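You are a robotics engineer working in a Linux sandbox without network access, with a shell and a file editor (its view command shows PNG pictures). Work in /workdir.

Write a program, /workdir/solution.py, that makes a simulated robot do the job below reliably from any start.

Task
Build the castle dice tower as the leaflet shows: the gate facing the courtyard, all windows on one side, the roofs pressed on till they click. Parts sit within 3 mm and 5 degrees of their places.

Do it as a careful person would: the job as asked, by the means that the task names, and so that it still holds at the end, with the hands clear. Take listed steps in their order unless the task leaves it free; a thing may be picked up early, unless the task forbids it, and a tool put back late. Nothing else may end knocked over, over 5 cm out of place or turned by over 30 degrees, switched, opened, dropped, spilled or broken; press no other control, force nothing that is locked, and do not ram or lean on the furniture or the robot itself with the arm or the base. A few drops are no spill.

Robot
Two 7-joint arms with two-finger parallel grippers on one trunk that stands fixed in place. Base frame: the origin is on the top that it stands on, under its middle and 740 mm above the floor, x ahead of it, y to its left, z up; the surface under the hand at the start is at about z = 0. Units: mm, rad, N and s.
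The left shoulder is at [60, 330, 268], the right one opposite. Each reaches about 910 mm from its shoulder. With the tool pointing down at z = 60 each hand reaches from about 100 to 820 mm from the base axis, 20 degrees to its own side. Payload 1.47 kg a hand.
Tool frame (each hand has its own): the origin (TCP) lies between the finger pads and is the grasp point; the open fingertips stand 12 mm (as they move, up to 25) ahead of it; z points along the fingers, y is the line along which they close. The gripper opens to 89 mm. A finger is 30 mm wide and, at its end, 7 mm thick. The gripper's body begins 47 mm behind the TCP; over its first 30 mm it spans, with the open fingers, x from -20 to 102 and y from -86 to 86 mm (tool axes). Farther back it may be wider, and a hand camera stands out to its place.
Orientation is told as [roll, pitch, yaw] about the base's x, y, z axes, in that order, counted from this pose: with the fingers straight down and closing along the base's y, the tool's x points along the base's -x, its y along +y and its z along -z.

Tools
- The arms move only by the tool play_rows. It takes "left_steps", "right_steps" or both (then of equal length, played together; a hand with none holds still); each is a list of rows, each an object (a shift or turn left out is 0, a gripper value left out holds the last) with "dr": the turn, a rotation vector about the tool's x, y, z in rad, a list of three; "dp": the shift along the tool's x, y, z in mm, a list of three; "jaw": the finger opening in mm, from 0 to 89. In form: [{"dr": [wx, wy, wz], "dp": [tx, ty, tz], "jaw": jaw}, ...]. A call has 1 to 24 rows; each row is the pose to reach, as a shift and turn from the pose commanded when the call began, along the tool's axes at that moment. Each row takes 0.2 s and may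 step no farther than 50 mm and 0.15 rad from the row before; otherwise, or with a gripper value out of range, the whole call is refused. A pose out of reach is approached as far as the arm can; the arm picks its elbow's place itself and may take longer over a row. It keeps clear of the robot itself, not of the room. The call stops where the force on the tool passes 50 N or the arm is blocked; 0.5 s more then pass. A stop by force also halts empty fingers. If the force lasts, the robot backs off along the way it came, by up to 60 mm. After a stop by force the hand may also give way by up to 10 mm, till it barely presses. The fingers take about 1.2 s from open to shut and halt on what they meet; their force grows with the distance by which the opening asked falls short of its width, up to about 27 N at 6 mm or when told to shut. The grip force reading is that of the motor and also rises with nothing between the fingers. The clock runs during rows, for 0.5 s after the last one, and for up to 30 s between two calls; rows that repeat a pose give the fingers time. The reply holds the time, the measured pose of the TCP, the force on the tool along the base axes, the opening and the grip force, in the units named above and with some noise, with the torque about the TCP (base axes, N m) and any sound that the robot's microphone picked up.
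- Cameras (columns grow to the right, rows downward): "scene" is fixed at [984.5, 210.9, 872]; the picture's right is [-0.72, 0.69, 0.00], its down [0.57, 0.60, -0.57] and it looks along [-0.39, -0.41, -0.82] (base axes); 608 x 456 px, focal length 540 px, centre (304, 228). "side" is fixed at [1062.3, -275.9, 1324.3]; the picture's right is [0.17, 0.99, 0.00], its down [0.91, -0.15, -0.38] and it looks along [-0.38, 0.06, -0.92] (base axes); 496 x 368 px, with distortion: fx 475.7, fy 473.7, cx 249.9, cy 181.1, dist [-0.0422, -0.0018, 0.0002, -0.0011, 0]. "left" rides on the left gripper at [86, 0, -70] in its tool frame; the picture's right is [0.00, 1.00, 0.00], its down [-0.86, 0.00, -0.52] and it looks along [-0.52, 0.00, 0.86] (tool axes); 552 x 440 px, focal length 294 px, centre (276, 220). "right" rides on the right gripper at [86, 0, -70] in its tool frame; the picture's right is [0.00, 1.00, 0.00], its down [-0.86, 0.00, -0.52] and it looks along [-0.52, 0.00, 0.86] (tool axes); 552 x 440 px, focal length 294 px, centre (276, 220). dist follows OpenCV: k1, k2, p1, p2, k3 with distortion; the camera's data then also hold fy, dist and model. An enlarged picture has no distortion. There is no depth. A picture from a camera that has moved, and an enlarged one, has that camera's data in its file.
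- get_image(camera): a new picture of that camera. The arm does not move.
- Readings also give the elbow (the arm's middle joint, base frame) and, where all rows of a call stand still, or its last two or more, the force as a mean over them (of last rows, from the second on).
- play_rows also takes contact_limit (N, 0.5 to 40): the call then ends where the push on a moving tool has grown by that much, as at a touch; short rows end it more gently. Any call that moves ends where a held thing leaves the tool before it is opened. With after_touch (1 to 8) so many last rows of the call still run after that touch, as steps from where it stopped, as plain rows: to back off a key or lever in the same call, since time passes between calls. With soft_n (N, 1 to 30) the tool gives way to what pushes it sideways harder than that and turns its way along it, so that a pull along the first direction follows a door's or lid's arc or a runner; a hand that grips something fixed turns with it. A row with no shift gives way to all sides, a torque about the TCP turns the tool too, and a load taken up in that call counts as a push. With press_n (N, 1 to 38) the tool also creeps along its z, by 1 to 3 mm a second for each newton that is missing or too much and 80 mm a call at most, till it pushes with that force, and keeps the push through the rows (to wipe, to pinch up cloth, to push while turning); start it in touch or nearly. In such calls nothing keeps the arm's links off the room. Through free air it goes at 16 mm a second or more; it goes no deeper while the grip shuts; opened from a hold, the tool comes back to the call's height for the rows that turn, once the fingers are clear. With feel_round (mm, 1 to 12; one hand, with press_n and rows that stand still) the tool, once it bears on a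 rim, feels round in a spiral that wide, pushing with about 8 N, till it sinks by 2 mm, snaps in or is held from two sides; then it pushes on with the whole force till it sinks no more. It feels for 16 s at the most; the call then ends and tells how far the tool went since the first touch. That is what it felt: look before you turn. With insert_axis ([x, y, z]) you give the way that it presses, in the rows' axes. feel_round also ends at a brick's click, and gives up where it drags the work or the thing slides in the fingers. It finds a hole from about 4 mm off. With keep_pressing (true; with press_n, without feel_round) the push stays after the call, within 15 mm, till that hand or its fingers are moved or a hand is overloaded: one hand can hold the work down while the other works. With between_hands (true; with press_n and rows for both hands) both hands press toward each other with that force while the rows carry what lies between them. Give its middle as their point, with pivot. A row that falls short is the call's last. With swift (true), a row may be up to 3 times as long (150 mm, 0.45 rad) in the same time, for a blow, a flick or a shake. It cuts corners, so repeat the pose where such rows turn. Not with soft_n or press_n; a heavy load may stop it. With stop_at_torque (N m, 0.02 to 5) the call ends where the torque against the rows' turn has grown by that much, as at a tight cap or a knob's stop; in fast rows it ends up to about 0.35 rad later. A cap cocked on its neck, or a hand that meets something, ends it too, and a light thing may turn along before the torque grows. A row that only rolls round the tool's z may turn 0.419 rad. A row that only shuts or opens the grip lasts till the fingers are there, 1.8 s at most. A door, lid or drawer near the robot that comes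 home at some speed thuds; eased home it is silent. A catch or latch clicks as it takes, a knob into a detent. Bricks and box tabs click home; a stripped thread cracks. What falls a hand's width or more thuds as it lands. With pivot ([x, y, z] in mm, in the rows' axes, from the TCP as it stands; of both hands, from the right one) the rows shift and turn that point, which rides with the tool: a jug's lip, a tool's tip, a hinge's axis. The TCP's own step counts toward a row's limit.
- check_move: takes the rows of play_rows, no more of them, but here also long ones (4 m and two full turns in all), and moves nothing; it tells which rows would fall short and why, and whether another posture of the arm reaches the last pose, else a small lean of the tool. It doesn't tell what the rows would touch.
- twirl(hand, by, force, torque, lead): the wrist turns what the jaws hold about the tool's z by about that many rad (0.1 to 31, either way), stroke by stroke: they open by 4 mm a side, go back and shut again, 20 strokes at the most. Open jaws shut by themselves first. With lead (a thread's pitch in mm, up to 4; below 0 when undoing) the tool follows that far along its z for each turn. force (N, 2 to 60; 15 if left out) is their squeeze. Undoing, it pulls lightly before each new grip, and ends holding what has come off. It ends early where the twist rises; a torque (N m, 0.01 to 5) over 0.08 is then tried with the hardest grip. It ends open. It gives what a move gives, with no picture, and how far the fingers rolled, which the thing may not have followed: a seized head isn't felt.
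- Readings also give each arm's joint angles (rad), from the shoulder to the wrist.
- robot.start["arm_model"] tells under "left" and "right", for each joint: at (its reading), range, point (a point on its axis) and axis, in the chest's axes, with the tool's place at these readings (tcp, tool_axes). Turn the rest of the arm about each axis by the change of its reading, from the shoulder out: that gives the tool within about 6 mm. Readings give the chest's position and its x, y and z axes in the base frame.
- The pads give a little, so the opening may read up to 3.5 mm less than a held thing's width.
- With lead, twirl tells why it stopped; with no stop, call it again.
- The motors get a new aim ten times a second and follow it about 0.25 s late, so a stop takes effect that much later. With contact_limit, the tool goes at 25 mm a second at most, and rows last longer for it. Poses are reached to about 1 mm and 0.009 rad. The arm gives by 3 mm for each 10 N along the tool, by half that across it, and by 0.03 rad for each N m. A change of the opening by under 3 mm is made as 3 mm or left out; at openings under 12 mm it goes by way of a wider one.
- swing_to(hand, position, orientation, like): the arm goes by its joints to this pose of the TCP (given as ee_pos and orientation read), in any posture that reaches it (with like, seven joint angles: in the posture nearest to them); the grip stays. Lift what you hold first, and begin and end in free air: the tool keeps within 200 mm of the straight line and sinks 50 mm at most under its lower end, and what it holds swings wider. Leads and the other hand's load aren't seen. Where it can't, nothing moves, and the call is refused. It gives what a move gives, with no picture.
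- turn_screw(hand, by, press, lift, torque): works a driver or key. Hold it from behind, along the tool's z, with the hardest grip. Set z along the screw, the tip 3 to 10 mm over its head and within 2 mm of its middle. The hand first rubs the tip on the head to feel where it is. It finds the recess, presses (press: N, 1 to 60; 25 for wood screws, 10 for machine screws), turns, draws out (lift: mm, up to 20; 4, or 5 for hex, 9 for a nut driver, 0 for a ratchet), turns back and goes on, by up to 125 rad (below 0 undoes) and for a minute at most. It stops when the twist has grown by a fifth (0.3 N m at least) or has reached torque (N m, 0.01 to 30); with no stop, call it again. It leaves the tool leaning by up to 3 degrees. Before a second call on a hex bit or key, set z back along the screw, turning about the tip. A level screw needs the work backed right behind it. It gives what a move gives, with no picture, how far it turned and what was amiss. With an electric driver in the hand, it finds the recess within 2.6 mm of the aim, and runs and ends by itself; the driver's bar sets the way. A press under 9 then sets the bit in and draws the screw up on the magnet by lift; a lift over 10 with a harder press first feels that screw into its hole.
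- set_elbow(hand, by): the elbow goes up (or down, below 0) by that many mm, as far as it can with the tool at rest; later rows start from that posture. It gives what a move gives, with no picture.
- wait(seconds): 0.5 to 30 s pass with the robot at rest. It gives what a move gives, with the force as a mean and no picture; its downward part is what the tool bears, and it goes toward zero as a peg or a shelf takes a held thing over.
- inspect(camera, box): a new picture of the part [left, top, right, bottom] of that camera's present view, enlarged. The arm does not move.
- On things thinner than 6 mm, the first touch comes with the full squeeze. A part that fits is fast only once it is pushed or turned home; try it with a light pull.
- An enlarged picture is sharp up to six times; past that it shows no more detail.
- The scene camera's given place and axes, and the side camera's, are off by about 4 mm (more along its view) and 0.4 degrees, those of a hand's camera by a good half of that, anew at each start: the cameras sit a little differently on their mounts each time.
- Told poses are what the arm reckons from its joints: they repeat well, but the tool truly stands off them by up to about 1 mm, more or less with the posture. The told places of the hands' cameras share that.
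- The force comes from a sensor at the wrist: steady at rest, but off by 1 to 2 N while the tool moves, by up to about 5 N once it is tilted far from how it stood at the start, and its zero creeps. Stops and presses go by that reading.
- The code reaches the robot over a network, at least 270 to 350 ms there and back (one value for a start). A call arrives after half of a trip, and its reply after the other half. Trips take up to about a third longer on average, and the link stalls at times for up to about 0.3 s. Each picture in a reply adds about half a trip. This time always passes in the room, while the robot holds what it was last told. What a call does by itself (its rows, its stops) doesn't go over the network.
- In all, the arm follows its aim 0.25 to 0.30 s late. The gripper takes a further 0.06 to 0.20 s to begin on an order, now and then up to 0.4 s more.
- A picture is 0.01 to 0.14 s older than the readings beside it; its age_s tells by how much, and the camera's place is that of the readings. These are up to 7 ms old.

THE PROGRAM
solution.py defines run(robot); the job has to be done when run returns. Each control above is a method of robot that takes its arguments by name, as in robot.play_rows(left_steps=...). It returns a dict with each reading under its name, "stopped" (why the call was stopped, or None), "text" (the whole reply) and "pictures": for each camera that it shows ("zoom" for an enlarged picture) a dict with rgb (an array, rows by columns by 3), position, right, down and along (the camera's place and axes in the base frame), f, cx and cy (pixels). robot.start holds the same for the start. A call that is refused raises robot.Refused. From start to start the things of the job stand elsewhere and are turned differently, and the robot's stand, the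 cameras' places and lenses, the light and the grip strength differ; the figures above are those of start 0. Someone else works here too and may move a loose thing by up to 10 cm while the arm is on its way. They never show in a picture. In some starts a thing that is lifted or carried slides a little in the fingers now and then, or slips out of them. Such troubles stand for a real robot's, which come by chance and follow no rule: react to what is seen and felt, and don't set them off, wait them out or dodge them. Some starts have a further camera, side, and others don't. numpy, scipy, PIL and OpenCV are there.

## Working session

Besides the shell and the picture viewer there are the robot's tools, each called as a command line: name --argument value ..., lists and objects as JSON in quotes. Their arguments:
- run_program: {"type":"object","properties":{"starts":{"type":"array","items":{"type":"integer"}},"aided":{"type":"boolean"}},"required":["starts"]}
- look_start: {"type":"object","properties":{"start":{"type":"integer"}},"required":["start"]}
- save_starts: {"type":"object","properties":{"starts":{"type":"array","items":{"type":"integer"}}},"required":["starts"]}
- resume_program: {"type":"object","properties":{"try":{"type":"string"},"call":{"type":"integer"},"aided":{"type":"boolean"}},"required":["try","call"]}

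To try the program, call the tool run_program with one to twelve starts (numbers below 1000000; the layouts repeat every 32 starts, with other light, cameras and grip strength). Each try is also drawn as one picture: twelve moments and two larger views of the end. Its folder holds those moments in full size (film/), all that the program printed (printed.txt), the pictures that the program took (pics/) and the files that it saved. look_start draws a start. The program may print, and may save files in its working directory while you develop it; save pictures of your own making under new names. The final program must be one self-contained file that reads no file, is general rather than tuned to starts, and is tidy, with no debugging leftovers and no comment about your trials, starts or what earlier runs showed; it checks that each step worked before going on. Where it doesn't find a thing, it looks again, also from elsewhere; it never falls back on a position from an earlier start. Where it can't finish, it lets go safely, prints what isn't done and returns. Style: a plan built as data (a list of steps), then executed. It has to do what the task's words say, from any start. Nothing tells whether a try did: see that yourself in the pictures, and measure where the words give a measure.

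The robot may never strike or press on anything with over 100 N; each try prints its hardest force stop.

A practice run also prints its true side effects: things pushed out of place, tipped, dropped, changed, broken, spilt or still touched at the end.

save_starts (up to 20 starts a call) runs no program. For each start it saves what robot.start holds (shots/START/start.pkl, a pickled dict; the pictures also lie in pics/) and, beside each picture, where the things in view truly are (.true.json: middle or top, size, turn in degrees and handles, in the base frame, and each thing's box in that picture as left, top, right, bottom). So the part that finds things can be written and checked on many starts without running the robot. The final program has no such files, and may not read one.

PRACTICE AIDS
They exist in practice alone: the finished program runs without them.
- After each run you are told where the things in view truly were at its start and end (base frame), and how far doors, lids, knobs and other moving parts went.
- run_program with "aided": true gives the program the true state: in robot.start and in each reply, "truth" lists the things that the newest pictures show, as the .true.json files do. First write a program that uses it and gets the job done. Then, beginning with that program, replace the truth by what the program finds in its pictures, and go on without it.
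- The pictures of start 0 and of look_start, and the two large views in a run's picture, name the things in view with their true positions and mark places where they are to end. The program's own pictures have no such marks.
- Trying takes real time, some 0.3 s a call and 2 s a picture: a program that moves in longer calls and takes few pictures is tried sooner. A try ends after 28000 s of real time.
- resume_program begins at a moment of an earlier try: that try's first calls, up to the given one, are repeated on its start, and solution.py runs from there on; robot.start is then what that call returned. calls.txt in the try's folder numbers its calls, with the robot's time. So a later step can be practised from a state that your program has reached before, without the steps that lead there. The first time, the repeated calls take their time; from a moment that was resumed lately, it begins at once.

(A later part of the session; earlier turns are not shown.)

```bash
cd /workdir && cat src/d_arm.py src/e_planner.py
```

```text
# ------------------------------------------------------------------ arms

TURN_STEP = 0.5 * DEG  # rows take effect in steps of this angle and of 1 mm
MOUNT = frame((86, 0, -70.5), pitch=-31.15 * DEG) @ frame(yaw=np.pi / 2)  # a hand's camera in the tool's frame


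def chain_of_balls(start, end, radius):
    """Rows [x, y, z, radius] of balls that fill a rod."""
    count = int(norm(np.subtract(end, start)) / radius) + 2
    return np.c_[np.linspace(start, end, count), np.full(count, radius)]


def carried(poses, balls):
    """The balls as each of the poses carries them."""
    centres = balls[:, :3] @ poses[:, :3, :3].transpose(0, 2, 1) + poses[:, None, :3, 3]
    return np.dstack([centres, np.broadcast_to(balls[:, 3], centres.shape[:2])])


@lru_cache(None)
def hand_balls(opening):
    """Balls in the tool's frame that fill the gripper and its camera."""
    y, tip = opening / 2, fingertip(opening)
    half = [(x, y + 3.5, tip - back, 3.5) for x in np.linspace(-12.5, 12.5, 6) for back in np.arange(3.5, 40, 5)]
    half += [(x, y + out, tip, 0) for x in (-16, 16) for out in (0, 7)]
    half += [(x, y + 8.5, tip - back, 5.5) for x in (-5, 5) for back in (17.5, 25, 33, 41)]
    half += [(x, y + out, tip - back, 13) for x in (-6, 6) for out, back in ((13, 50), (28, 60))]
    half += [(0, y / 2 + 32, -64, 19), (0, 24, -72, 27), (0, 14, -102, 40)]
    body = [(0, 0, -72, 27), (0, 0, -140, 42), (-45, 0, -100, 23), (93, 0, -81, 25), (65, 0, -112, 20)]
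    return np.r_[half, np.array(half) * (1, -1, 1, 1), body]


class Chain:
    """The joints of one arm; works on many postures at once."""

    def __init__(self, model, chest):
        self.limits = np.array(model["range"], float)
        undo, points, axes = chest, [], []
        for point, axis, reading in zip(model["point"], model["axis"], model["at"]):
            axis = np.array(axis) / norm(axis)
            points.append(apply(undo, point))
            axes.append(undo[:3, :3] @ axis)
            undo = undo @ frame(point) @ from_vector(np.r_[0, 0, 0, -reading * axis]) @ inv(frame(point))
        self.points, self.axes = np.array(points), np.array(axes)
        self.home = undo @ axes_pose(model["tcp"], model["tool_axes"])
        self.twists = np.zeros((7, 4, 4))
        self.twists[:, :3, :3] = [np.cross(np.eye(3), axis) for axis in axes]
        self.twists[:, :3, 3] = np.cross(points, axes)
        forearm = points[4] + axes[4] * ((points[3] - points[4]) @ axes[4])
        bend = points[6] - 97 * self.home[:3, 2]
        self.balls = [(1, chain_of_balls((points[0] + points[2]) / 2, points[2], 75)),
                      (3, chain_of_balls(points[3], forearm, 62)),
                      (4, chain_of_balls(forearm, points[4], 55)),
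                      (5, chain_of_balls(points[5], bend, 55)),
                      (5, chain_of_balls(bend, points[6], 45))]

    def links(self, joints):
        angles = np.atleast_2d(joints)[..., None, None]
        links = np.eye(4) + np.sin(angles) * self.twists + (1 - np.cos(angles)) * (self.twists @ self.twists)
        for k in range(1, 7):
            links[:, k] = links[:, k - 1] @ links[:, k]
        return links

    def tools(self, joints):
        return self.links(joints)[:, 6] @ self.home

    def body(self, joints):
        links = self.links(joints)
        return np.concatenate([carried(links[:, k], balls) for k, balls in self.balls], axis=1)

    def solve(self, tools, seed=None):
        """Elbow-up postures for these poses of the tool, and how far each keeps off limits and stretched joints."""
        def turn_left(now):
            return Rotation.from_matrix(tools[:, :3, :3] @ now[:, :3, :3].transpose(0, 2, 1)).as_rotvec()

        joints = np.tile([0, 0.4, 0, 1.7, 0, 1.04, 0] if seed is None else seed, (len(tools), 1)).astype(float)
        if seed is None:
            wrist = tools[:, :3, 3] - 247 * tools[:, :3, 2] - self.points[0]
            joints[:, 0] = np.arctan2(wrist[:, 1], wrist[:, 0]) * self.axes[0, 2]
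            left = self.tools(joints)[:, :3, :3].transpose(0, 2, 1) @ tools[:, :3, :3]
            roll = np.arctan2(left[:, 1, 0] - left[:, 0, 1], left[:, 0, 0] + left[:, 1, 1])
            joints[:, 6] = roll * (self.axes[6] @ self.home[:3, 2])
        free = [0, 1, 3, 4, 5, 6]
        for _ in range(20):
            links = self.links(joints)
            now = links[:, 6] @ self.home
            error = np.c_[tools[:, :3, 3] - now[:, :3, 3], 200 * turn_left(now)]
            if np.abs(error).max() < 0.05:
                break
            axes = np.einsum("nkij,kj->nki", links[..., :3, :3], self.axes)
            points = np.einsum("nkij,kj->nki", links[..., :3, :3], self.points) + links[..., :3, 3]
            gain = np.dstack([np.cross(axes, now[:, None, :3, 3] - points), 200 * axes])[:, free]
            step = np.linalg.solve(gain @ gain.transpose(0, 2, 1) + 25 * np.eye(6), gain @ error[..., None])[..., 0]
            joints[:, free] += step / np.maximum(1, np.abs(step).max(1, keepdims=True) / 0.4)
        if seed is None:
            joints[:, 6] = (joints[:, 6] + np.pi) % (2 * np.pi) - np.pi
        leeway = np.c_[joints - self.limits[:, 0], self.limits[:, 1] - joints,
                       1.25 - np.abs(joints[:, 3] - 1.8), np.abs(joints[:, 5]) - 0.05]
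        return joints, np.where(norm(error, axis=1) < 0.5, leeway.min(1), -1)


class Arm:
    """One arm with its gripper and camera. Both arms share the dict of the newest readings."""

    def __init__(self, robot, side, readings):
        self.robot, self.side, self.readings = robot, side, readings
        self.chain = Chain(robot.start["arm_model"][side], axes_pose(readings["chest position"], readings["chest axes"]))
        picture = robot.start["pictures"][side]
        mount = calibrate(picture, self.opening, MOUNT)
        self.mount = mount.pose if mount.quality > 0.6 else inv(self.tool) @ camera_pose(picture)
        self.lens = View(picture)
        self.rest = frame((330, np.sign(self.chain.points[0, 1]) * 500, 330), np.pi) @ DOWN
        self.settled = True
        self.twin = column_shape(), frame(self.chain.points[0] * (1, -1, 0))
        self.load = self.grip = self.origin = None  # what it holds, how, and where it took it from

    @property
    def tool(self):
        return frame(self.readings[f"{self.side}_ee_pos"], *self.readings[f"{self.side}_orientation"][::-1]) @ DOWN

    @property
    def joints(self):
        return np.array(self.readings[f"{self.side}_joint angles"], float)

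    @property
    def opening(self):
        return self.readings[f"{self.side}_opening"]

    @property
    def resting(self):
        return apart(self.tool, self.rest) < 30

    def note(self, reply, may_stop=False):
        self.readings.update(reply)
        self.settled = False
        if self.load:
            self.load.pose = self.tool @ inv(self.grip.hold)
            if abs(self.opening - self.grip.width) > 2.5:
                lost, self.load = self.load, None
                lost.known = False
                raise Trouble(f"the {lost.kind} slipped out of the fingers")
        if reply["stopped"] and not may_stop:
            raise Trouble(f"the {self.side} arm was stopped: {reply['stopped']}")
        return reply

    def play(self, rows, **options):
        return self.note(self.robot.play_rows(**{f"{self.side}_steps": rows}, **options), "contact_limit" in options)

    def jaw(self, opening):
        self.play([{"jaw": float(np.clip(opening, 0, 89))}])

    def glide(self, goal, pace=35.0, point=(0, 0, 0), jaw=None, **options):
        """Goes straight to the goal at `pace` mm a row; `point`, in the tool's frame, arrives most exactly."""
        move = inv(self.tool) @ goal
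        wanted = to_vector(move)[3:]
        turns = (np.round(wanted / TURN_STEP) + list(product((-1, 0, 1), (-1, 0, 1), (0,)))) * TURN_STEP
        shifts = apply(move, point) - Rotation.from_rotvec(turns).apply(np.array(point, float))
        best = np.argmin(norm(shifts - np.round(shifts), axis=1) ** 2 + (30 * norm(turns - wanted, axis=1)) ** 2)
        shift, turn = np.round(shifts[best]), turns[best]
        count = int(np.clip(np.ceil(max(norm(shift) / pace, norm(turn) / 0.13)), 1, 22))
        shares = np.minimum(np.arange(1, count + 3) / count, 1)
        rows = [{"dp": (share * shift).tolist(), "dr": (share * turn).tolist()} for share in shares]
        if jaw is not None:
            rows[0]["jaw"] = float(np.clip(jaw, 0, 89))
        return self.play(rows, **options)

    def carry(self, pose, pace=5.0, force=4.0):
        """Brings what the hand holds straight to the pose; tells whether it got there without a touch."""
        point = inv(self.grip.hold)[:3, 3]
        return not self.glide(pose @ self.grip.hold, pace, point, contact_limit=force)["stopped"]

    def aim(self, pose, within=0.5):
        """Like `carry`, but corrects what is left over."""
        for _ in range(3):
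            if not self.carry(pose):
                return False
            if apart(self.load.pose, pose) < within:
                break
        return True

    def holds_at(self, pose):
        """Notes where the held part is seen to be."""
        self.load.pose, self.grip = pose, replace(self.grip, hold=inv(pose) @ self.tool)

    def bear_down(self, rows, force, **options):
        """Plays the rows while the tool presses straight down."""
        if lean(self.tool @ DOWN) > 0.12:
            options["insert_axis"] = (-self.tool[2, :3]).tolist()
        self.play(rows, press_n=force, **options)

    def swing(self, goal, joints):
        orientation = Rotation.from_matrix((goal @ DOWN)[:3, :3]).as_euler("xyz")
        return self.note(self.robot.swing_to(hand=self.side, position=goal[:3, 3].tolist(),
                                             orientation=orientation.tolist(), like=joints.tolist()))

    def look(self, points=None):
        """A picture from the hand's camera at rest, enlarged round the points."""
        if not self.settled:
            self.note(self.robot.wait(seconds=0.5))
            self.settled = True
        self.lens.pose = self.tool @ self.mount
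        if points is None:
            picture = self.robot.get_image(camera=self.side)["pictures"][self.side]
        else:
            picture = self.robot.inspect(camera=self.side, box=self.lens.box_round(points))["pictures"]["zoom"]
        return View(picture, self.lens.pose, self.lens.mat)


# ------------------------------------------------------------------ planning of grips and ways

HOVER = 55.0  # height from which a hand goes straight down to a part
RELEASE = 4.0  # how far each finger opens to let go


def clearance(balls, solids):
    """For each set of balls, how far it keeps off the table and the solids, up to 30 mm."""
    centres, radii = balls[..., :3], balls[..., 3]
    gaps = np.minimum(centres[..., 2] - radii, 30.0)
    low, high = (centres - radii[..., None]).min(1), (centres + radii[..., None]).max(1)
    for shape, pose in solids:
        corners = apply(pose, shape.corners)
        first, last = corners.min(0) - 30, corners.max(0) + 30
        sets = np.flatnonzero(((high > first) & (low < last)).all(1))
        reach = radii[sets, :, None]
        row, column = np.nonzero(((centres[sets] + reach > first) & (centres[sets] - reach < last)).all(2))
        near = sets[row], column
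        if len(row):
            gaps[near] = np.minimum(gaps[near], shape.distance(apply(inv(pose), centres[near])) - radii[near])
    return gaps.min(1)


def wrists(tools):
    return tools[:, :3, 3] - 247 * tools[:, :3, 2]


def within_reason(tools):
    """Which poses of the tool have the fingers level with each other and the wrist off the table."""
    return (np.abs(tools[:, 2, 1]) < 0.25) & (wrists(tools)[:, 2] > 70)


def posture_costs(arm, tools, opening, solids, least=1.0):
    """How awkward each pose of the tool is to come straight down to; infinite where that cannot be done."""
    solids = solids + [arm.twin]
    costs, gaps = np.full(len(tools), np.inf), np.full(len(tools), -np.inf)
    left = np.flatnonzero(within_reason(tools) & (norm(wrists(tools) - arm.chain.points[0], axis=1) < 730))
    if len(left):
        gaps[left] = clearance(carried(tools[left], hand_balls(opening)), solids)
        left = np.flatnonzero(gaps > least)
    if len(left):
        joints, leeway = arm.chain.solve(tools[left])
        above, leeway_above = arm.chain.solve(frame(HOVER * UP) @ tools[left])
        room = clearance(arm.chain.body(joints), solids)
        gaps[left] = np.minimum(gaps[left], clearance(carried(frame(20 * UP) @ tools[left], hand_balls(opening)), solids))
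        strain = ramp(np.abs(joints[:, 6]), 2.0, 3.0) + ramp(joints[:, 3], 1.2, 0.7) + ramp(np.abs(joints[:, 5]), 0.6, 0.2)
        cost = 0.5 * strain + 0.5 * ramp(gaps[left], 5, 0) + ramp(room, 30, 0) + 0.1 * np.abs(joints[:, 4])
        usable = (np.minimum(leeway, leeway_above) > 0.2) & (np.abs(above - joints).max(1) < 0.6)
        costs[left] = np.where(usable & (room > 0) & (gaps[left] > least), cost, np.inf)
    return costs


@dataclass(frozen=True, eq=False)
class Grip:
    hold: np.ndarray  # the tool in the part's frame
    width: float
    slack: float  # the room for each finger as it comes down
    cost: float
    felt: bool = False  # whether a touch has told how deep the part sits in the fingers

    @property
    def opening(self):
        return self.width + 2 * self.slack


@lru_cache(None)
def grips(shape):
    """The ways to hold a part, the plainest first."""
    found = []
    for pinch, width, depths, offsets, cost in shape.pinches:
        for angle, flip, depth, offset, slack in product(np.arange(-120, 121, 7.5), (0, np.pi), depths, offsets, (6, 3)):
            hold = pinch @ frame(pitch=angle * DEG) @ frame(yaw=flip) @ DOWN
            hold = hold @ frame((offset, 0, depth - fingertip(width)))
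            extra = abs(angle) / 30 + abs(offset) / 12 + 0.2 * (depth != depths[0]) + 0.4 * (slack < 6)
            found.append(Grip(hold, width, slack, cost + extra))
    return sorted(found, key=lambda grip: grip.cost)


def equal_turns(shape):
    """The turns about its z that leave a part as it was."""
    count = 1 if shape.ramp is not None else shape.turns or 24
    return [frame(yaw=2 * np.pi * k / count) for k in range(count)]


def grip_costs(arm, some, poses, solids, letting_go):
    """Posture costs for each of some grips at each pose of the part."""
    costs = np.zeros((len(some), len(poses)))
    openings = np.array([grip.width + 2 * RELEASE if letting_go else grip.opening for grip in some])
    for opening in np.unique(openings):
        holds = np.array([grip.hold for grip, wide in zip(some, openings) if wide == opening])
        tools = (np.array(poses) @ holds[:, None]).reshape(-1, 4, 4)
        costs[openings == opening] = posture_costs(arm, tools, opening, solids).reshape(len(holds), -1)
    return costs


@dataclass
class Transfer:
    cost: float
    arm: Arm
    grip: Grip
    source: np.ndarray
    goal: int  # which of the goals


def transfers(arms, some, sources, goals, solids):
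    """The ways to bring a part from one of its equal poses to a goal with one of some grips."""
    some = [grip for grip in some if within_reason(sources @ grip.hold).any() and within_reason(goals @ grip.hold).any()]
    for arm in arms:
        taking = grip_costs(arm, some, sources, solids, letting_go=False)
        able = np.flatnonzero(np.isfinite(taking.min(1)))
        for k, placing in zip(able, grip_costs(arm, [some[k] for k in able], goals, solids, letting_go=True)):
            cost = some[k].cost + taking[k].min() + 0.3 * arm.resting
            for goal in np.flatnonzero(np.isfinite(placing)):
                yield Transfer(cost + placing[goal], arm, some[k], sources[taking[k].argmin()], goal)


def best_transfer(arms, shape, pose, goals, solids, onward=None):
    """The best way to bring a part to one of the goals in one grip, or None.

    With `onward`, a second grip has to lead from that goal to one of these poses.
    """
    sources, goals = pose @ np.array(equal_turns(shape)), np.array(goals)
    ways, further = [], np.full(len(goals), 0.0 if onward is None else np.inf)
    best, done, every = None, 0, grips(shape)
    while done < len(every) and not (best and best.cost < every[done].cost + 0.6):
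        some = every[done:done + done // 2 + 4]
        done += len(some)
        ways += transfers(arms, some, sources, goals, solids)
        if onward is not None:
            for way in transfers(arms, some, np.array(onward), goals, solids):
                further[way.goal] = min(further[way.goal], way.cost)
        best = min((way for way in ways if np.isfinite(further[way.goal])),
                   key=lambda way: way.cost + further[way.goal], default=None)
    return best


def routes(arm, goal, solids):
    """Clear ways to the goal, short ones first: how far to rise, and the postures to swing through."""
    balls, solids = hand_balls(round(arm.opening)), solids + [arm.twin]
    if arm.load:
        points = np.concatenate([np.linspace(*edge, 4) for edge in arm.load.shape.edges])
        balls = np.r_[balls, np.c_[apply(inv(arm.grip.hold), points), np.zeros(len(points))]]
    heights = np.array([0, 30, 60, 100, 150])
    lifts = np.array([frame(height * UP) for height in heights])
    starts, start_leeway = arm.chain.solve(lifts @ arm.tool, arm.joints)
    ends, end_leeway = arm.chain.solve(lifts @ goal)
    options = list(product(np.flatnonzero((start_leeway > 0.08) | (heights == 0)), np.flatnonzero(end_leeway > 0.08),
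                           (0, 0.15, 0.35, 0.6)))
    options.sort(key=lambda o: heights[o[0]] + heights[o[1]] + 500 * o[2] + 60 * bool(o[2]))
    for margin, (a, b, back) in product((14, 6), options):
        between = (starts[a] + ends[b]) / 2 - back * np.array([0, 1, 0, -0.5, 0, -0.5, 0])
        stops = [starts[a]] + [between] * bool(back) + [ends[b]]
        for first, last in zip(stops, stops[1:]):
            joints = np.linspace(first, last, int(np.abs(last - first).max() / 0.06) + 3)
            tools = arm.chain.tools(joints)
            off_line = tools[:, :3, 3] - np.linspace(tools[0, :3, 3], tools[-1, :3, 3], len(tools))
            if (norm(off_line, axis=1).max() > 170 or tools[:, 2, 3].min() < tools[[0, -1], 2, 3].min() - 35
                    or clearance(carried(tools, balls), solids).min() < margin
                    or clearance(arm.chain.body(joints), solids).min() < margin - 14):
                break
        else:
            yield heights[a], stops[1:]
```

```bash
cd /workdir && cat src/f_table.py dev/hook.py dev/sum.py
```

```text
# ------------------------------------------------------------------ what is on the table

GROUNDS = {"courtyard": COURT_TOP, "orange tray": TRAY_FLOOR, "white tray": TRAY_FLOOR}
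OVERVIEW = 285.0  # the tool's height for a look over the table
DOUBTFUL, SEEN, CERTAIN = 0.45, 0.62, 0.88  # qualities of a fit


@dataclass(eq=False)
class Thing:
    kind: str
    home: str  # the ground on which to look for it first
    pose: np.ndarray = None  # where it was last seen
    known: bool = False  # whether it is still taken to be there
    seat: np.ndarray = None  # its place in the courtyard's frame, once it is built in
    clicked: bool = False

    @property
    def shape(self):
        return SHAPES[self.kind]

    @property
    def middle(self):
        return apply(self.pose, self.shape.middle)


class Table:
    """Keeps track of the things on the table and moves the arms among them."""

    def __init__(self, robot, things):
        self.robot, self.things = robot, things
        readings = dict(robot.start)
        self.arms = [Arm(robot, side, readings) for side in ("left", "right")]
        self.fixtures = [(stand_shape(), np.eye(4))]
        self.leaflet = headroom_shape(), np.eye(4)
        self.courtyard = self.all("courtyard")[0]
        self.courtyard.seat = np.eye(4)

    def all(self, kind):
        return [thing for thing in self.things if thing.kind == kind]

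    def known(self, *but):
        return [thing for thing in self.things if thing.known and thing not in but]

    def built(self):
        return [thing for thing in self.things if thing.seat is not None and thing is not self.courtyard]

    def solids(self, *but):
        return [(thing.shape, thing.pose) for thing in self.known(*but)] + self.fixtures + [self.leaflet]

    def occluders(self, arm, *but):
        return self.solids(*but) + [(fingers_shape(round(arm.opening)), arm.tool)]

    def ground(self, point):
        """The level of what a loose part would stand on at the point."""
        for thing in self.known():
            if thing.kind in GROUNDS and (np.abs(apply(inv(thing.pose), point)) < thing.shape.corners.max(0))[:2].all():
                return GROUNDS[thing.kind]
        return 0.0

    def relocate(self, thing, pose):
        """Notes where a thing is; what is built on the courtyard goes with it."""
        if thing is self.courtyard:
            for part in self.built():
                part.pose = pose @ inv(thing.pose) @ part.pose
        if thing.pose is None and thing.shape.holder and lean(pose) < 0.2:
            self.fixtures.append((thing.shape.holder, pose))
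        thing.pose, thing.known = pose, True

    # ---- getting about

    def park(self, *but):
        for arm in self.arms:
            if arm not in but and not arm.resting:
                self.move(arm, arm.rest)

    def travel(self, arm, goal):
        self.park(arm)
        self.move(arm, goal)

    def move(self, arm, goal):
        if norm(arm.tool[:3, 3] - goal[:3, 3]) < 15 and angle_between(arm.tool, goal) < 0.15:
            arm.glide(goal)
            return
        base = arm.tool
        for rise, postures in routes(arm, goal, self.solids(arm.load)):
            try:
                if base[2, 3] + rise < arm.tool[2, 3] - 5:
                    continue
                if base[2, 3] + rise > arm.tool[2, 3] + 5:
                    arm.glide(shifted(base, rise * UP))
                for joints in postures:
                    arm.swing(arm.chain.tools(joints)[0], joints)
            except self.robot.Refused:
                if apart(arm.tool, base) < 5:
                    continue
                break
            if norm(arm.tool[:3, 3] - goal[:3, 3]) > 4:
                arm.glide(goal)
            return
        raise Trouble(f"the {arm.side} arm finds no clear way")

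    def hover_over(self, point):
        """Brings a hand high above the point, with its camera looking down on it; gives that arm, or None."""
        options = []
        for arm in [arm for arm in self.arms if arm.load] or self.arms:
            outward = np.arctan2(*(point - arm.chain.points[0])[1::-1])
            turns, tilts = np.array(list(product(np.arange(-90, 91, 30) * DEG, (0, 0.25, 0.5)))).T
            tools = np.array([frame((*point[:2], 0), outward, -tilt) @ frame(OVERVIEW * UP, np.pi + turn) @ DOWN
                              for turn, tilt in zip(turns, tilts)]) @ frame((0.2 * OVERVIEW, 0, 0))
            costs = posture_costs(arm, tools, 89, self.solids(arm.load), least=20) + np.abs(turns) + 4 * tilts
            options.append((costs.min() + norm(point - arm.tool[:3, 3]) / 300, tools[costs.argmin()], arm))
        cost, tool, arm = min(options, key=lambda option: option[0])
        if not np.isfinite(cost):
            return None
        self.travel(arm, tool)
        if not arm.load and arm.opening < 80:
            arm.jaw(89)
        return arm

    # ---- finding things

    def candidates(self, view, thing, others):
        """Where the thing may be in the view, in any of the ways it can lie; the likeliest first."""
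        ground = (lambda point: 0.0) if thing.kind in GROUNDS else self.ground
        count = 4 + 3 * sum(not other.known for other in self.all(thing.kind))
        found = [result for rest in thing.shape.rests for result in search(view, thing.shape, rest, ground, others, count)]
        return sorted(found, key=lambda result: 0.03 * lean(result.pose) - result.quality)

    def is_free(self, thing, pose):
        """Whether nothing else that is known takes up the room that the thing would have."""
        points = apply(pose, [(solid.mean(0) + corner) / 2 for solid in thing.shape.solids for corner in solid])
        return thing.kind in GROUNDS or all(other.shape.distance(apply(inv(other.pose), points)).min() > -1
                                            for other in self.known(thing) if other.kind not in GROUNDS)

    def note_sighting(self, thing, pose, view, others):
        if thing.shape.ramp is not None and lean(pose) < 0.2:
            pose = storey_turn(view, thing.shape, pose, others, thing.pose if thing.known else None)
        self.relocate(thing, pose)

    def take_stock(self, arm, view, kind):
        """Notes the missing things of this kind that the view shows; a doubtful one gets a closer picture."""
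        wanted = [thing for thing in self.all(kind) if not thing.known]
        shape, doubts = SHAPES[kind], 2 + len(wanted)
        others = self.occluders(arm, *self.built() * (kind in GROUNDS))
        for result in self.candidates(view, wanted[0], others):
            if not wanted or result.quality < DOUBTFUL or not self.is_free(wanted[0], result.pose):
                continue
            best_view = view
            if result.quality < CERTAIN and kind not in GROUNDS:
                doubts -= 1
                if doubts < 0:
                    break
                best_view = arm.look(shape.surroundings(result.pose, 15))
                result = lock_on(best_view, shape, result.pose, 3, others)
            if result.quality > (DOUBTFUL if kind in GROUNDS else SEEN):
                self.note_sighting(wanted.pop(), result.pose, best_view, others)

    def is_gone(self, arm, view, thing):
        """Whether the thing ought to show in the view, and shows neither there nor in a closer picture."""
        shape, others = thing.shape, self.occluders(arm, thing)
        points = apply(thing.pose, shape.samples(apply(inv(thing.pose), view.eye), shape.radius / 10)[0])
        if (view.inside(view.project(points)) & unhidden(points, view.eye, others)).mean() < 0.65:
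            return False
        if lock_on(view, shape, thing.pose, 3, others).quality > SEEN:
            return False
        return lock_on(arm.look(shape.surroundings(thing.pose, 15)), shape, thing.pose, 3, others).quality < DOUBTFUL

    def overview(self, place, things):
        """Looks down on the place for whichever of the things are missing."""
        arm = self.hover_over(place)
        if arm:
            view = arm.look(Shape.circle(*place[:2], 0, 185))
            known = self.known()
            for thing in self.known(arm.load, *self.built()):
                thing.known = not self.is_gone(arm, view, thing)
            for kind in dict.fromkeys(thing.kind for thing in self.things if thing in things + known and not thing.known):
                self.take_stock(arm, view, kind)

    def seek(self, things, hints=()):
        """Looks at the hinted places, at the things' last places and ever farther round, till all are found."""
        places = list(hints) + [thing.middle for thing in things if thing.pose is not None and not thing.known]
        grounds = [thing for thing in self.known() if thing.kind in GROUNDS]
        places += [ground.middle for ground in sorted(grounds, key=lambda ground: ground.kind != things[0].home)]
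        places += [*Shape.circle(*places[0], 130, 4), *Shape.circle(*places[0], 320, 7)]
        for k, place in enumerate(places):
            if all(thing.known for thing in things):
                return
            if all(norm((place - earlier)[:2]) > 60 for earlier in places[:k]) and place[0] > 100:
                self.overview(place, things)
        for thing in things:
            if not thing.known:
                raise Trouble(f"the {thing.kind} cannot be found")

    def sight(self, arm, thing):
        """Measures the pose of a loose thing from close by."""
        view, others = arm.look(thing.shape.surroundings(thing.pose, 20)), self.occluders(arm, thing)
        result = lock_on(view, thing.shape, thing.pose, 4, others)
        if result.quality < CERTAIN:
            rivals = [rival for rival in self.candidates(view, thing, others) if self.is_free(thing, rival.pose)]
            if rivals and rivals[0].quality > result.quality + 0.05:
                result = rivals[0]
        if result.quality < SEEN:
            thing.known = False
            raise Trouble(f"the {thing.kind} is not where it was")
        self.note_sighting(thing, result.pose, view, others)

    def hints(self, scene, kind):
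        """Where the scene camera suggests that a ground lies, with the mat round it."""
        def merit(result):
            border = SHAPES[kind].surroundings(result.pose, 30) * (1, 1, 0)
            return result.quality + 0.5 * scene.tinge("mat", border).mean()

        found = sorted(self.candidates(scene, self.all(kind)[0], []), key=merit, reverse=True)
        return [result.pose[:3, 3] for result in found[:4]] or [np.array([480.0, 0.0, 0.0])]

    def survey(self):
        """Finds the leaflet, the courtyard, the trays and the parts on them."""
        self.park()
        scene = View(self.robot.get_image(camera="scene")["pictures"]["scene"])
        hints = {kind: self.hints(scene, kind) for kind in GROUNDS}
        tents = [find_tent([scene], shape, facing(hints["courtyard"][0])) for shape in LEAFLETS]
        shape, tent = max(zip(LEAFLETS, tents), key=lambda pair: pair[1].quality)
        self.leaflet = shape, tent.pose
        self.seek([self.courtyard], hints["courtyard"])
        views = [scene] + [arm.look() for arm in self.arms if not arm.resting]
        self.leaflet = shape, find_tent(views, shape, np.array([[*tent.pose[:2, 3], heading(tent.pose)]])).pose
        for kind in GROUNDS:
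            self.seek([thing for thing in self.things if thing.home == kind], hints[kind][:1])

    def free_places(self, thing):
        """Poses on the trays in which a part can be set down for a new grip."""
        shape = thing.shape
        trays = [tray for tray in self.known(self.courtyard) if tray.kind in GROUNDS]
        grid = list(product(*[np.linspace(-1, 1, 6) * (half - shape.radius) for half in (125, 112)], (TRAY_FLOOR,)))
        spots = np.concatenate([apply(tray.pose, grid) for tray in trays])
        room = np.min([other.distance(apply(inv(pose), spots + 4 * UP)) for other, pose in self.solids(thing, *trays)], 0)
        detour = norm(spots - self.courtyard.middle, axis=1) + 0.3 * norm(spots - thing.middle, axis=1)
        order = [k for k in np.argsort(detour - 4 * np.minimum(room, shape.radius + 50)) if room[k] > shape.radius + 8]
        return [shape.stood(frame(spots[k], yaw) @ shifted(rest, -apply(rest, shape.middle)), TRAY_FLOOR)
                for k, yaw, rest in product(order[:12:2], np.arange(0, 360, 30) * DEG, shape.steady)]


# ---- development log
import pickle as _pickle, time as _time, sys as _sys, traceback as _tb
np.set_printoptions(precision=2, suppress=True, linewidth=250)
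_LOG, _STATE, _LINES, _print = [], {}, [], print


def print(*a):
    line = ' '.join(map(str, a))
    _LINES.append(line)
    if not line.startswith((' ', '=')):
        _print(line)


class _Proxy:
    def __init__(self, robot):
        self._r, self.start, self.Refused, self.n = robot, robot.start, robot.Refused, _STATE.get('n', 0)

    def __getattr__(self, name):
        def call(**kw):
            self.n += 1
            try:
                r = getattr(self._r, name)(**kw)
            except self.Refused as e:
                self.n -= 1
                print(f'    #{self.n} REFUSED {name} {e}')
                raise
            side = kw.get('hand') or ('left' if 'left_steps' in kw else 'right' if 'right_steps' in kw else None)
            if side:
                rows = kw.get(side + '_steps', [{}])
                opt = {k: np.round(v, 2).tolist() for k, v in kw.items() if k in ('contact_limit', 'press_n', 'insert_axis')}
                heard = [l for l in r['text'].split('\n') if l.startswith('heard')]
                who = [f.f_code.co_name for f, _ in _tb.walk_stack(_sys._getframe(1))]
                who = [w for w in who if w not in ('play', 'glide', 'carry', 'w', 'swing', 'bear_down', 'call')][:2]
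                print(f"    #{self.n} t{r['t']:.0f} {side[0]} {name[:5]} {'<'.join(who)} n{len(rows)} {opt or ''} p{np.array(r[side + '_ee_pos'])} "
                      f"F{np.array(r[side + '_wrist_force'])} o{r[side + '_opening']} {heard or ''} {(r['stopped'] or '')[:90]}")
            return r
        return call


def _wrap(owner, name, after=None, before=None):
    f = getattr(owner, name) if not isinstance(owner, dict) else owner[name]

    def w(*a, **k):
        b = before(*a, **k) if before else None
        t = _time.process_time()
        r = f(*a, **k)
        if after:
            after(r, b, _time.process_time() - t, *a, **k)
        return r
    w.__name__ = name
    owner.__setitem__(name, w) if isinstance(owner, dict) else setattr(owner, name, w)


def _v(pose):
    return f"{pose[:3, 3]} h{heading(pose) / DEG:.1f} l{lean(pose) / DEG:.1f}"


def _d(a, b):
    v = to_vector(inv(a) @ b)
    return f"d{v[:3]} r{v[3:] / DEG}"


def _name(shape):
    return next((k for k, s in SHAPES.items() if s is shape), '?')


def _looked(view, b, dt, arm, points=None):
    table = _STATE['table']
    who = [f.f_code.co_name for f, _ in _tb.walk_stack(_sys._getframe(1)) if f.f_code.co_name != 'w'][0]
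    view.entry = dict(n=table.robot.n, who=who, side=arm.side, pose=view.pose, f=view.f, cx=view.centre[0] + .5, cy=view.centre[1] + .5,
                      png=cv2.imencode('.png', view.rgb)[1], mat=view.mat, tool=arm.tool, opening=arm.opening, fits=[],
                      things=[(t.kind, t.pose, t.seat, t is arm.load) for t in table.known()], leaflet=table.leaflet[1])
    _LOG.append(view.entry)
    print(f'    #{table.robot.n} look {len(_LOG) - 1} {who}')


def _fitted(r, b, dt, view, shape, pose, *a, **k):
    who = [f.f_code.co_name for f, _ in _tb.walk_stack(_sys._getframe(1)) if f.f_code.co_name != 'w'][0]
    if who == 'measure_load' and a[0][0] > 4:
        _STATE.setdefault('wide', []).append(r)
        if len(_STATE['wide']) < 9:
            return
        r = max(_STATE['wide'], key=lambda x: x.quality + (x is r) * -(0.1 + 0.008 * shape.farthest(pose, r.pose)))
        _STATE['wide'] = []
        print(f'      wide q{r.quality:.2f} {_d(pose, r.pose)}')
    elif who not in ('lock_on', 'search', 'calibrate') and hasattr(view, 'entry'):
        view.entry['fits'].append((who, _name(shape), pose, r.pose, r.quality))
        print(f'      {who} {_name(shape)} q{r.quality:.2f} {_d(pose, r.pose)}')


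def _sighted(r, b, dt, table, thing, pose, view, others):
    view.entry['fits'].append(('note', thing.kind, pose, thing.pose, 1))
    print(f'      seen {thing.kind} {_v(thing.pose)}')


def _chosen(r, b, dt, table, thing, goals):
    way, relay = r
    goal = goals[way.goal] if relay is None else relay
    print(f"== {thing.kind} {'RELAY' * (relay is not None)} {way.arm.side} c{way.cost:.1f} tilt {lean(way.source @ way.grip.hold @ DOWN) / DEG:.0f}>"
          f"{lean(goal @ way.grip.hold @ DOWN) / DEG:.0f} w{way.grip.width} from {_v(thing.pose)} to {_v(goal)} ({dt:.0f}s)")


def _played(r, b, dt, arm, rows, **options):
    if arm.load and 'mouth' in _STATE:
        print(f"         rel {_d(_STATE['mouth'], arm.load.pose)}")


def _enter(table, arm, mouth, fitting, attempt):
    _STATE['mouth'] = mouth


def _leave(r, b, dt, table, arm, mouth, fitting, attempt):
    del _STATE['mouth']
    print(f"   in {arm.load.kind} attempt {attempt} {r} {_d(mouth, arm.load.pose)}")


def _snapshot(table, step=None):
    holder = lambda shape: next((k for k, s in SHAPES.items() if s.holder is shape), None)
    lens = lambda v: dict(f=v.f, cx=v.centre[0] + .5, cy=v.centre[1] + .5, size=v.size, mat=v.mat)
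    _SNAPS[table.robot.n] = dict(n=table.robot.n, things=[dict(vars(t)) for t in table.things], arm_model=table.robot.start['arm_model'],
                                 fixtures=[(holder(s), p) for s, p in table.fixtures[1:]], leaflet=(LEAFLETS.index(table.leaflet[0]), table.leaflet[1]),
                                 arms=[(a.mount, lens(a.lens)) for a in table.arms])
    print(f'   snapshot {table.robot.n}')


def _restore(table, snap):
    for t, d in zip(table.things, snap['things']):
        vars(t).update(d)
    table.fixtures[1:] = [(SHAPES[k].holder, p) for k, p in snap['fixtures']]
    table.leaflet = LEAFLETS[snap['leaflet'][0]], snap['leaflet'][1]
    for a, (mount, lens) in zip(table.arms, snap['arms']):
        a.mount, a.lens.mat, a.settled = mount, lens['mat'], False


_SNAPS = {}
for _n in ('fetch', 'press'):
    _wrap(Builder, _n, None, _snapshot)
_wrap(Arm, 'holds_at', None, lambda arm, pose: print(f'      holds {_d(arm.load.pose, pose)} in tool {(inv(arm.tool) @ pose)[:3, 3]}'))
_wrap(Arm, 'look', _looked)
_wrap(Arm, 'play', _played)
_wrap(globals(), 'fit', _fitted)
_wrap(globals(), 'lock_on', _fitted)
_wrap(Table, 'note_sighting', _sighted)
_wrap(Table, 'candidates', lambda r, b, dt, table, view, thing, others: print(
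    f'      search {thing.kind} {dt:.0f}s', *[f'{x.quality:.2f}@{x.pose[0, 3]:.0f},{x.pose[1, 3]:.0f}' + 'L' * int(lean(x.pose) > .2) for x in r[:6]]))
_wrap(Table, '__init__', lambda r, b, dt, table, *a: _STATE.update(table=table))
_wrap(Table, 'survey', lambda r, b, dt, table: print('   leaflet', LEAFLETS.index(table.leaflet[0]), _v(table.leaflet[1])))
_wrap(Builder, 'choose', _chosen)
_wrap(Builder, 'dip_in', _leave, _enter)
_wrap(Builder, 'drop_in', _leave, _enter)
_run = run


def run(robot):
    snap = globals().get('_RESUME')
    if snap:
        _STATE['n'] = snap['n']
    proxy = _Proxy(robot)
    if snap:
        pictures = {side: dict(lens, rgb=np.zeros((*lens['size'][::-1], 3), 'u1'), position=np.zeros(3), right=(1, 0, 0), down=(0, 1, 0), along=(0, 0, 1))
                    for side, (_, lens) in zip(('left', 'right'), snap['arms'])}
        proxy.start = dict(robot.start, arm_model=snap['arm_model'], pictures=pictures)
        if 'left_ee_pos' not in proxy.start:
            proxy.start = dict(proxy.wait(seconds=0.5), arm_model=snap['arm_model'], pictures=pictures)
        Table.survey = lambda table: _restore(table, snap)
    try:
        _run(proxy)
    finally:
        _pickle.dump(_SNAPS, open('snaps.pkl', 'wb'))
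        _pickle.dump(_LOG, open('log.pkl', 'wb'))
        open('dev.txt', 'w').write('\n'.join(_LINES) + '\n')
"""compact summary of a run: one line a part"""
import sys,re
for run in sys.argv[1:]:
    print('#####',run); cur=''
    last=''
    for l in open(f'/workdir/runs/{run}/dev.txt'):
        l=l.rstrip(); t=l.split()
        m=re.match(r'\s+#(\d+) t(\d+)',l)
        if m: last=f'#{m[1]} t{m[2]}'
        if l.startswith('=='):
            print(cur); cur=last+' '+re.sub(r' w[\d.]+ from.*','',l[3:]).replace('  ',' ').replace('tilt ','')+':'
        elif not l.startswith(' '): cur+=f' !!{last} '+l
        elif m and 'heard' in l: cur+=' ['+re.search(r"heard: ([^']*)",l)[1]+']'
        elif t[0].startswith('#') and t[1]=='look': cur+=f' L{t[2]}' if t[3] in('sight','overview') else ''
        elif t[0] in('sight','follow','confirm','measure_load'): cur+=' '+t[0][0]+re.search(r'q(\d\.\d+)',l)[1].lstrip('0')
        elif t[0]=='in': cur+=' <'+('ok' if 'True' in l else 'miss')+' '+re.search(r'd\[(.*?)\]',l)[1].split()[2]+'>'
        elif 'REFUSED' in l: cur+=' REFUSED'
    print(cur,last)
```

resume_program --try "014_start0" --call 253

```text
start 0: the program ran to its end; ended at 958 s after 232 calls; force stops 0; side effects: none; picture: runs/015_start0/film.png
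truly, at the start (base frame, mm): castle courtyard middle [556.0, -203.0, 7.0], turned 81.0 degrees; grey gatehouse middle [491.0, -430.0, 34.0], turned 92.0 degrees; beige storey middle [614.0, -546.0, 28.0], turned 92.0 degrees; purple storey middle [611.0, -426.0, 28.0], turned 92.0 degrees; battlement crown middle [494.0, -550.0, 24.0], turned 92.0 degrees; long rampart middle [650.0, 50.0, 21.0], turned 90.0 degrees; long rampart middle [595.0, 50.0, 21.0], turned 90.0 degrees; short rampart middle [650.0, 170.0, 21.0], turned 180.0 degrees; corner pillar middle [465.0, 0.0, 26.0], turned 90.0 degrees; red pennant middle [465.0, 125.0, 30.0], turned 90.0 degrees; corner pillar middle [465.0, 55.0, 26.0], turned 90.0 degrees; yellow pennant middle [465.0, 190.0, 30.0], turned 90.0 degrees; blue turret roof middle [533.0, 5.0, 17.0], turned 90.0 degrees; blue turret roof middle [511.0, 48.0, 11.0], turned -99.0 degrees; blue turret roof middle [542.0, 94.0, 11.0], turned -59.0 degrees; blue turret roof middle [533.0, 170.0, 17.0], turned 90.0 degrees
truly, at the end (base frame, mm): castle courtyard middle [558.0, -204.0, 7.0], turned 81.0 degrees; grey gatehouse middle [549.0, -267.0, 38.0], turned 81.0 degrees; beige storey middle [549.0, -267.0, 86.0], turned 81.0 degrees; purple storey middle [549.0, -267.0, 128.0], turned 81.0 degrees; battlement crown middle [549.0, -267.0, 166.0], turned -9.0 degrees; long rampart middle [597.0, -191.0, 25.0], turned 81.0 degrees; long rampart middle [526.0, -180.0, 25.0], turned 81.0 degrees; short rampart middle [570.0, -124.0, 25.0], turned -99.0 degrees; corner pillar middle [535.0, -118.0, 30.0], turned 81.0 degrees; red pennant middle [464.0, 125.0, 30.0], turned 90.0 degrees; corner pillar middle [606.0, -129.0, 30.0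], turned 172.0 degrees; yellow pennant middle [464.0, 191.0, 29.0], turned 90.0 degrees; blue turret roof middle [574.0, -248.0, 195.0], turned 26.0 degrees; blue turret roof middle [530.0, -242.0, 193.0], turned 141.0 degrees; blue turret roof middle [523.0, -285.0, 195.0], turned -132.0 degrees; blue turret roof middle [567.0, -292.0, 195.0], turned 21.0 degrees
press: the roof did not click
press: the roof did not click
press: the roof did not click
press: the roof did not click
press: the roof did not click
press: the roof did not click
press: the roof did not click
press: the roof did not click
Not done: press roof, fetch red pennant, fetch yellow pennant
```

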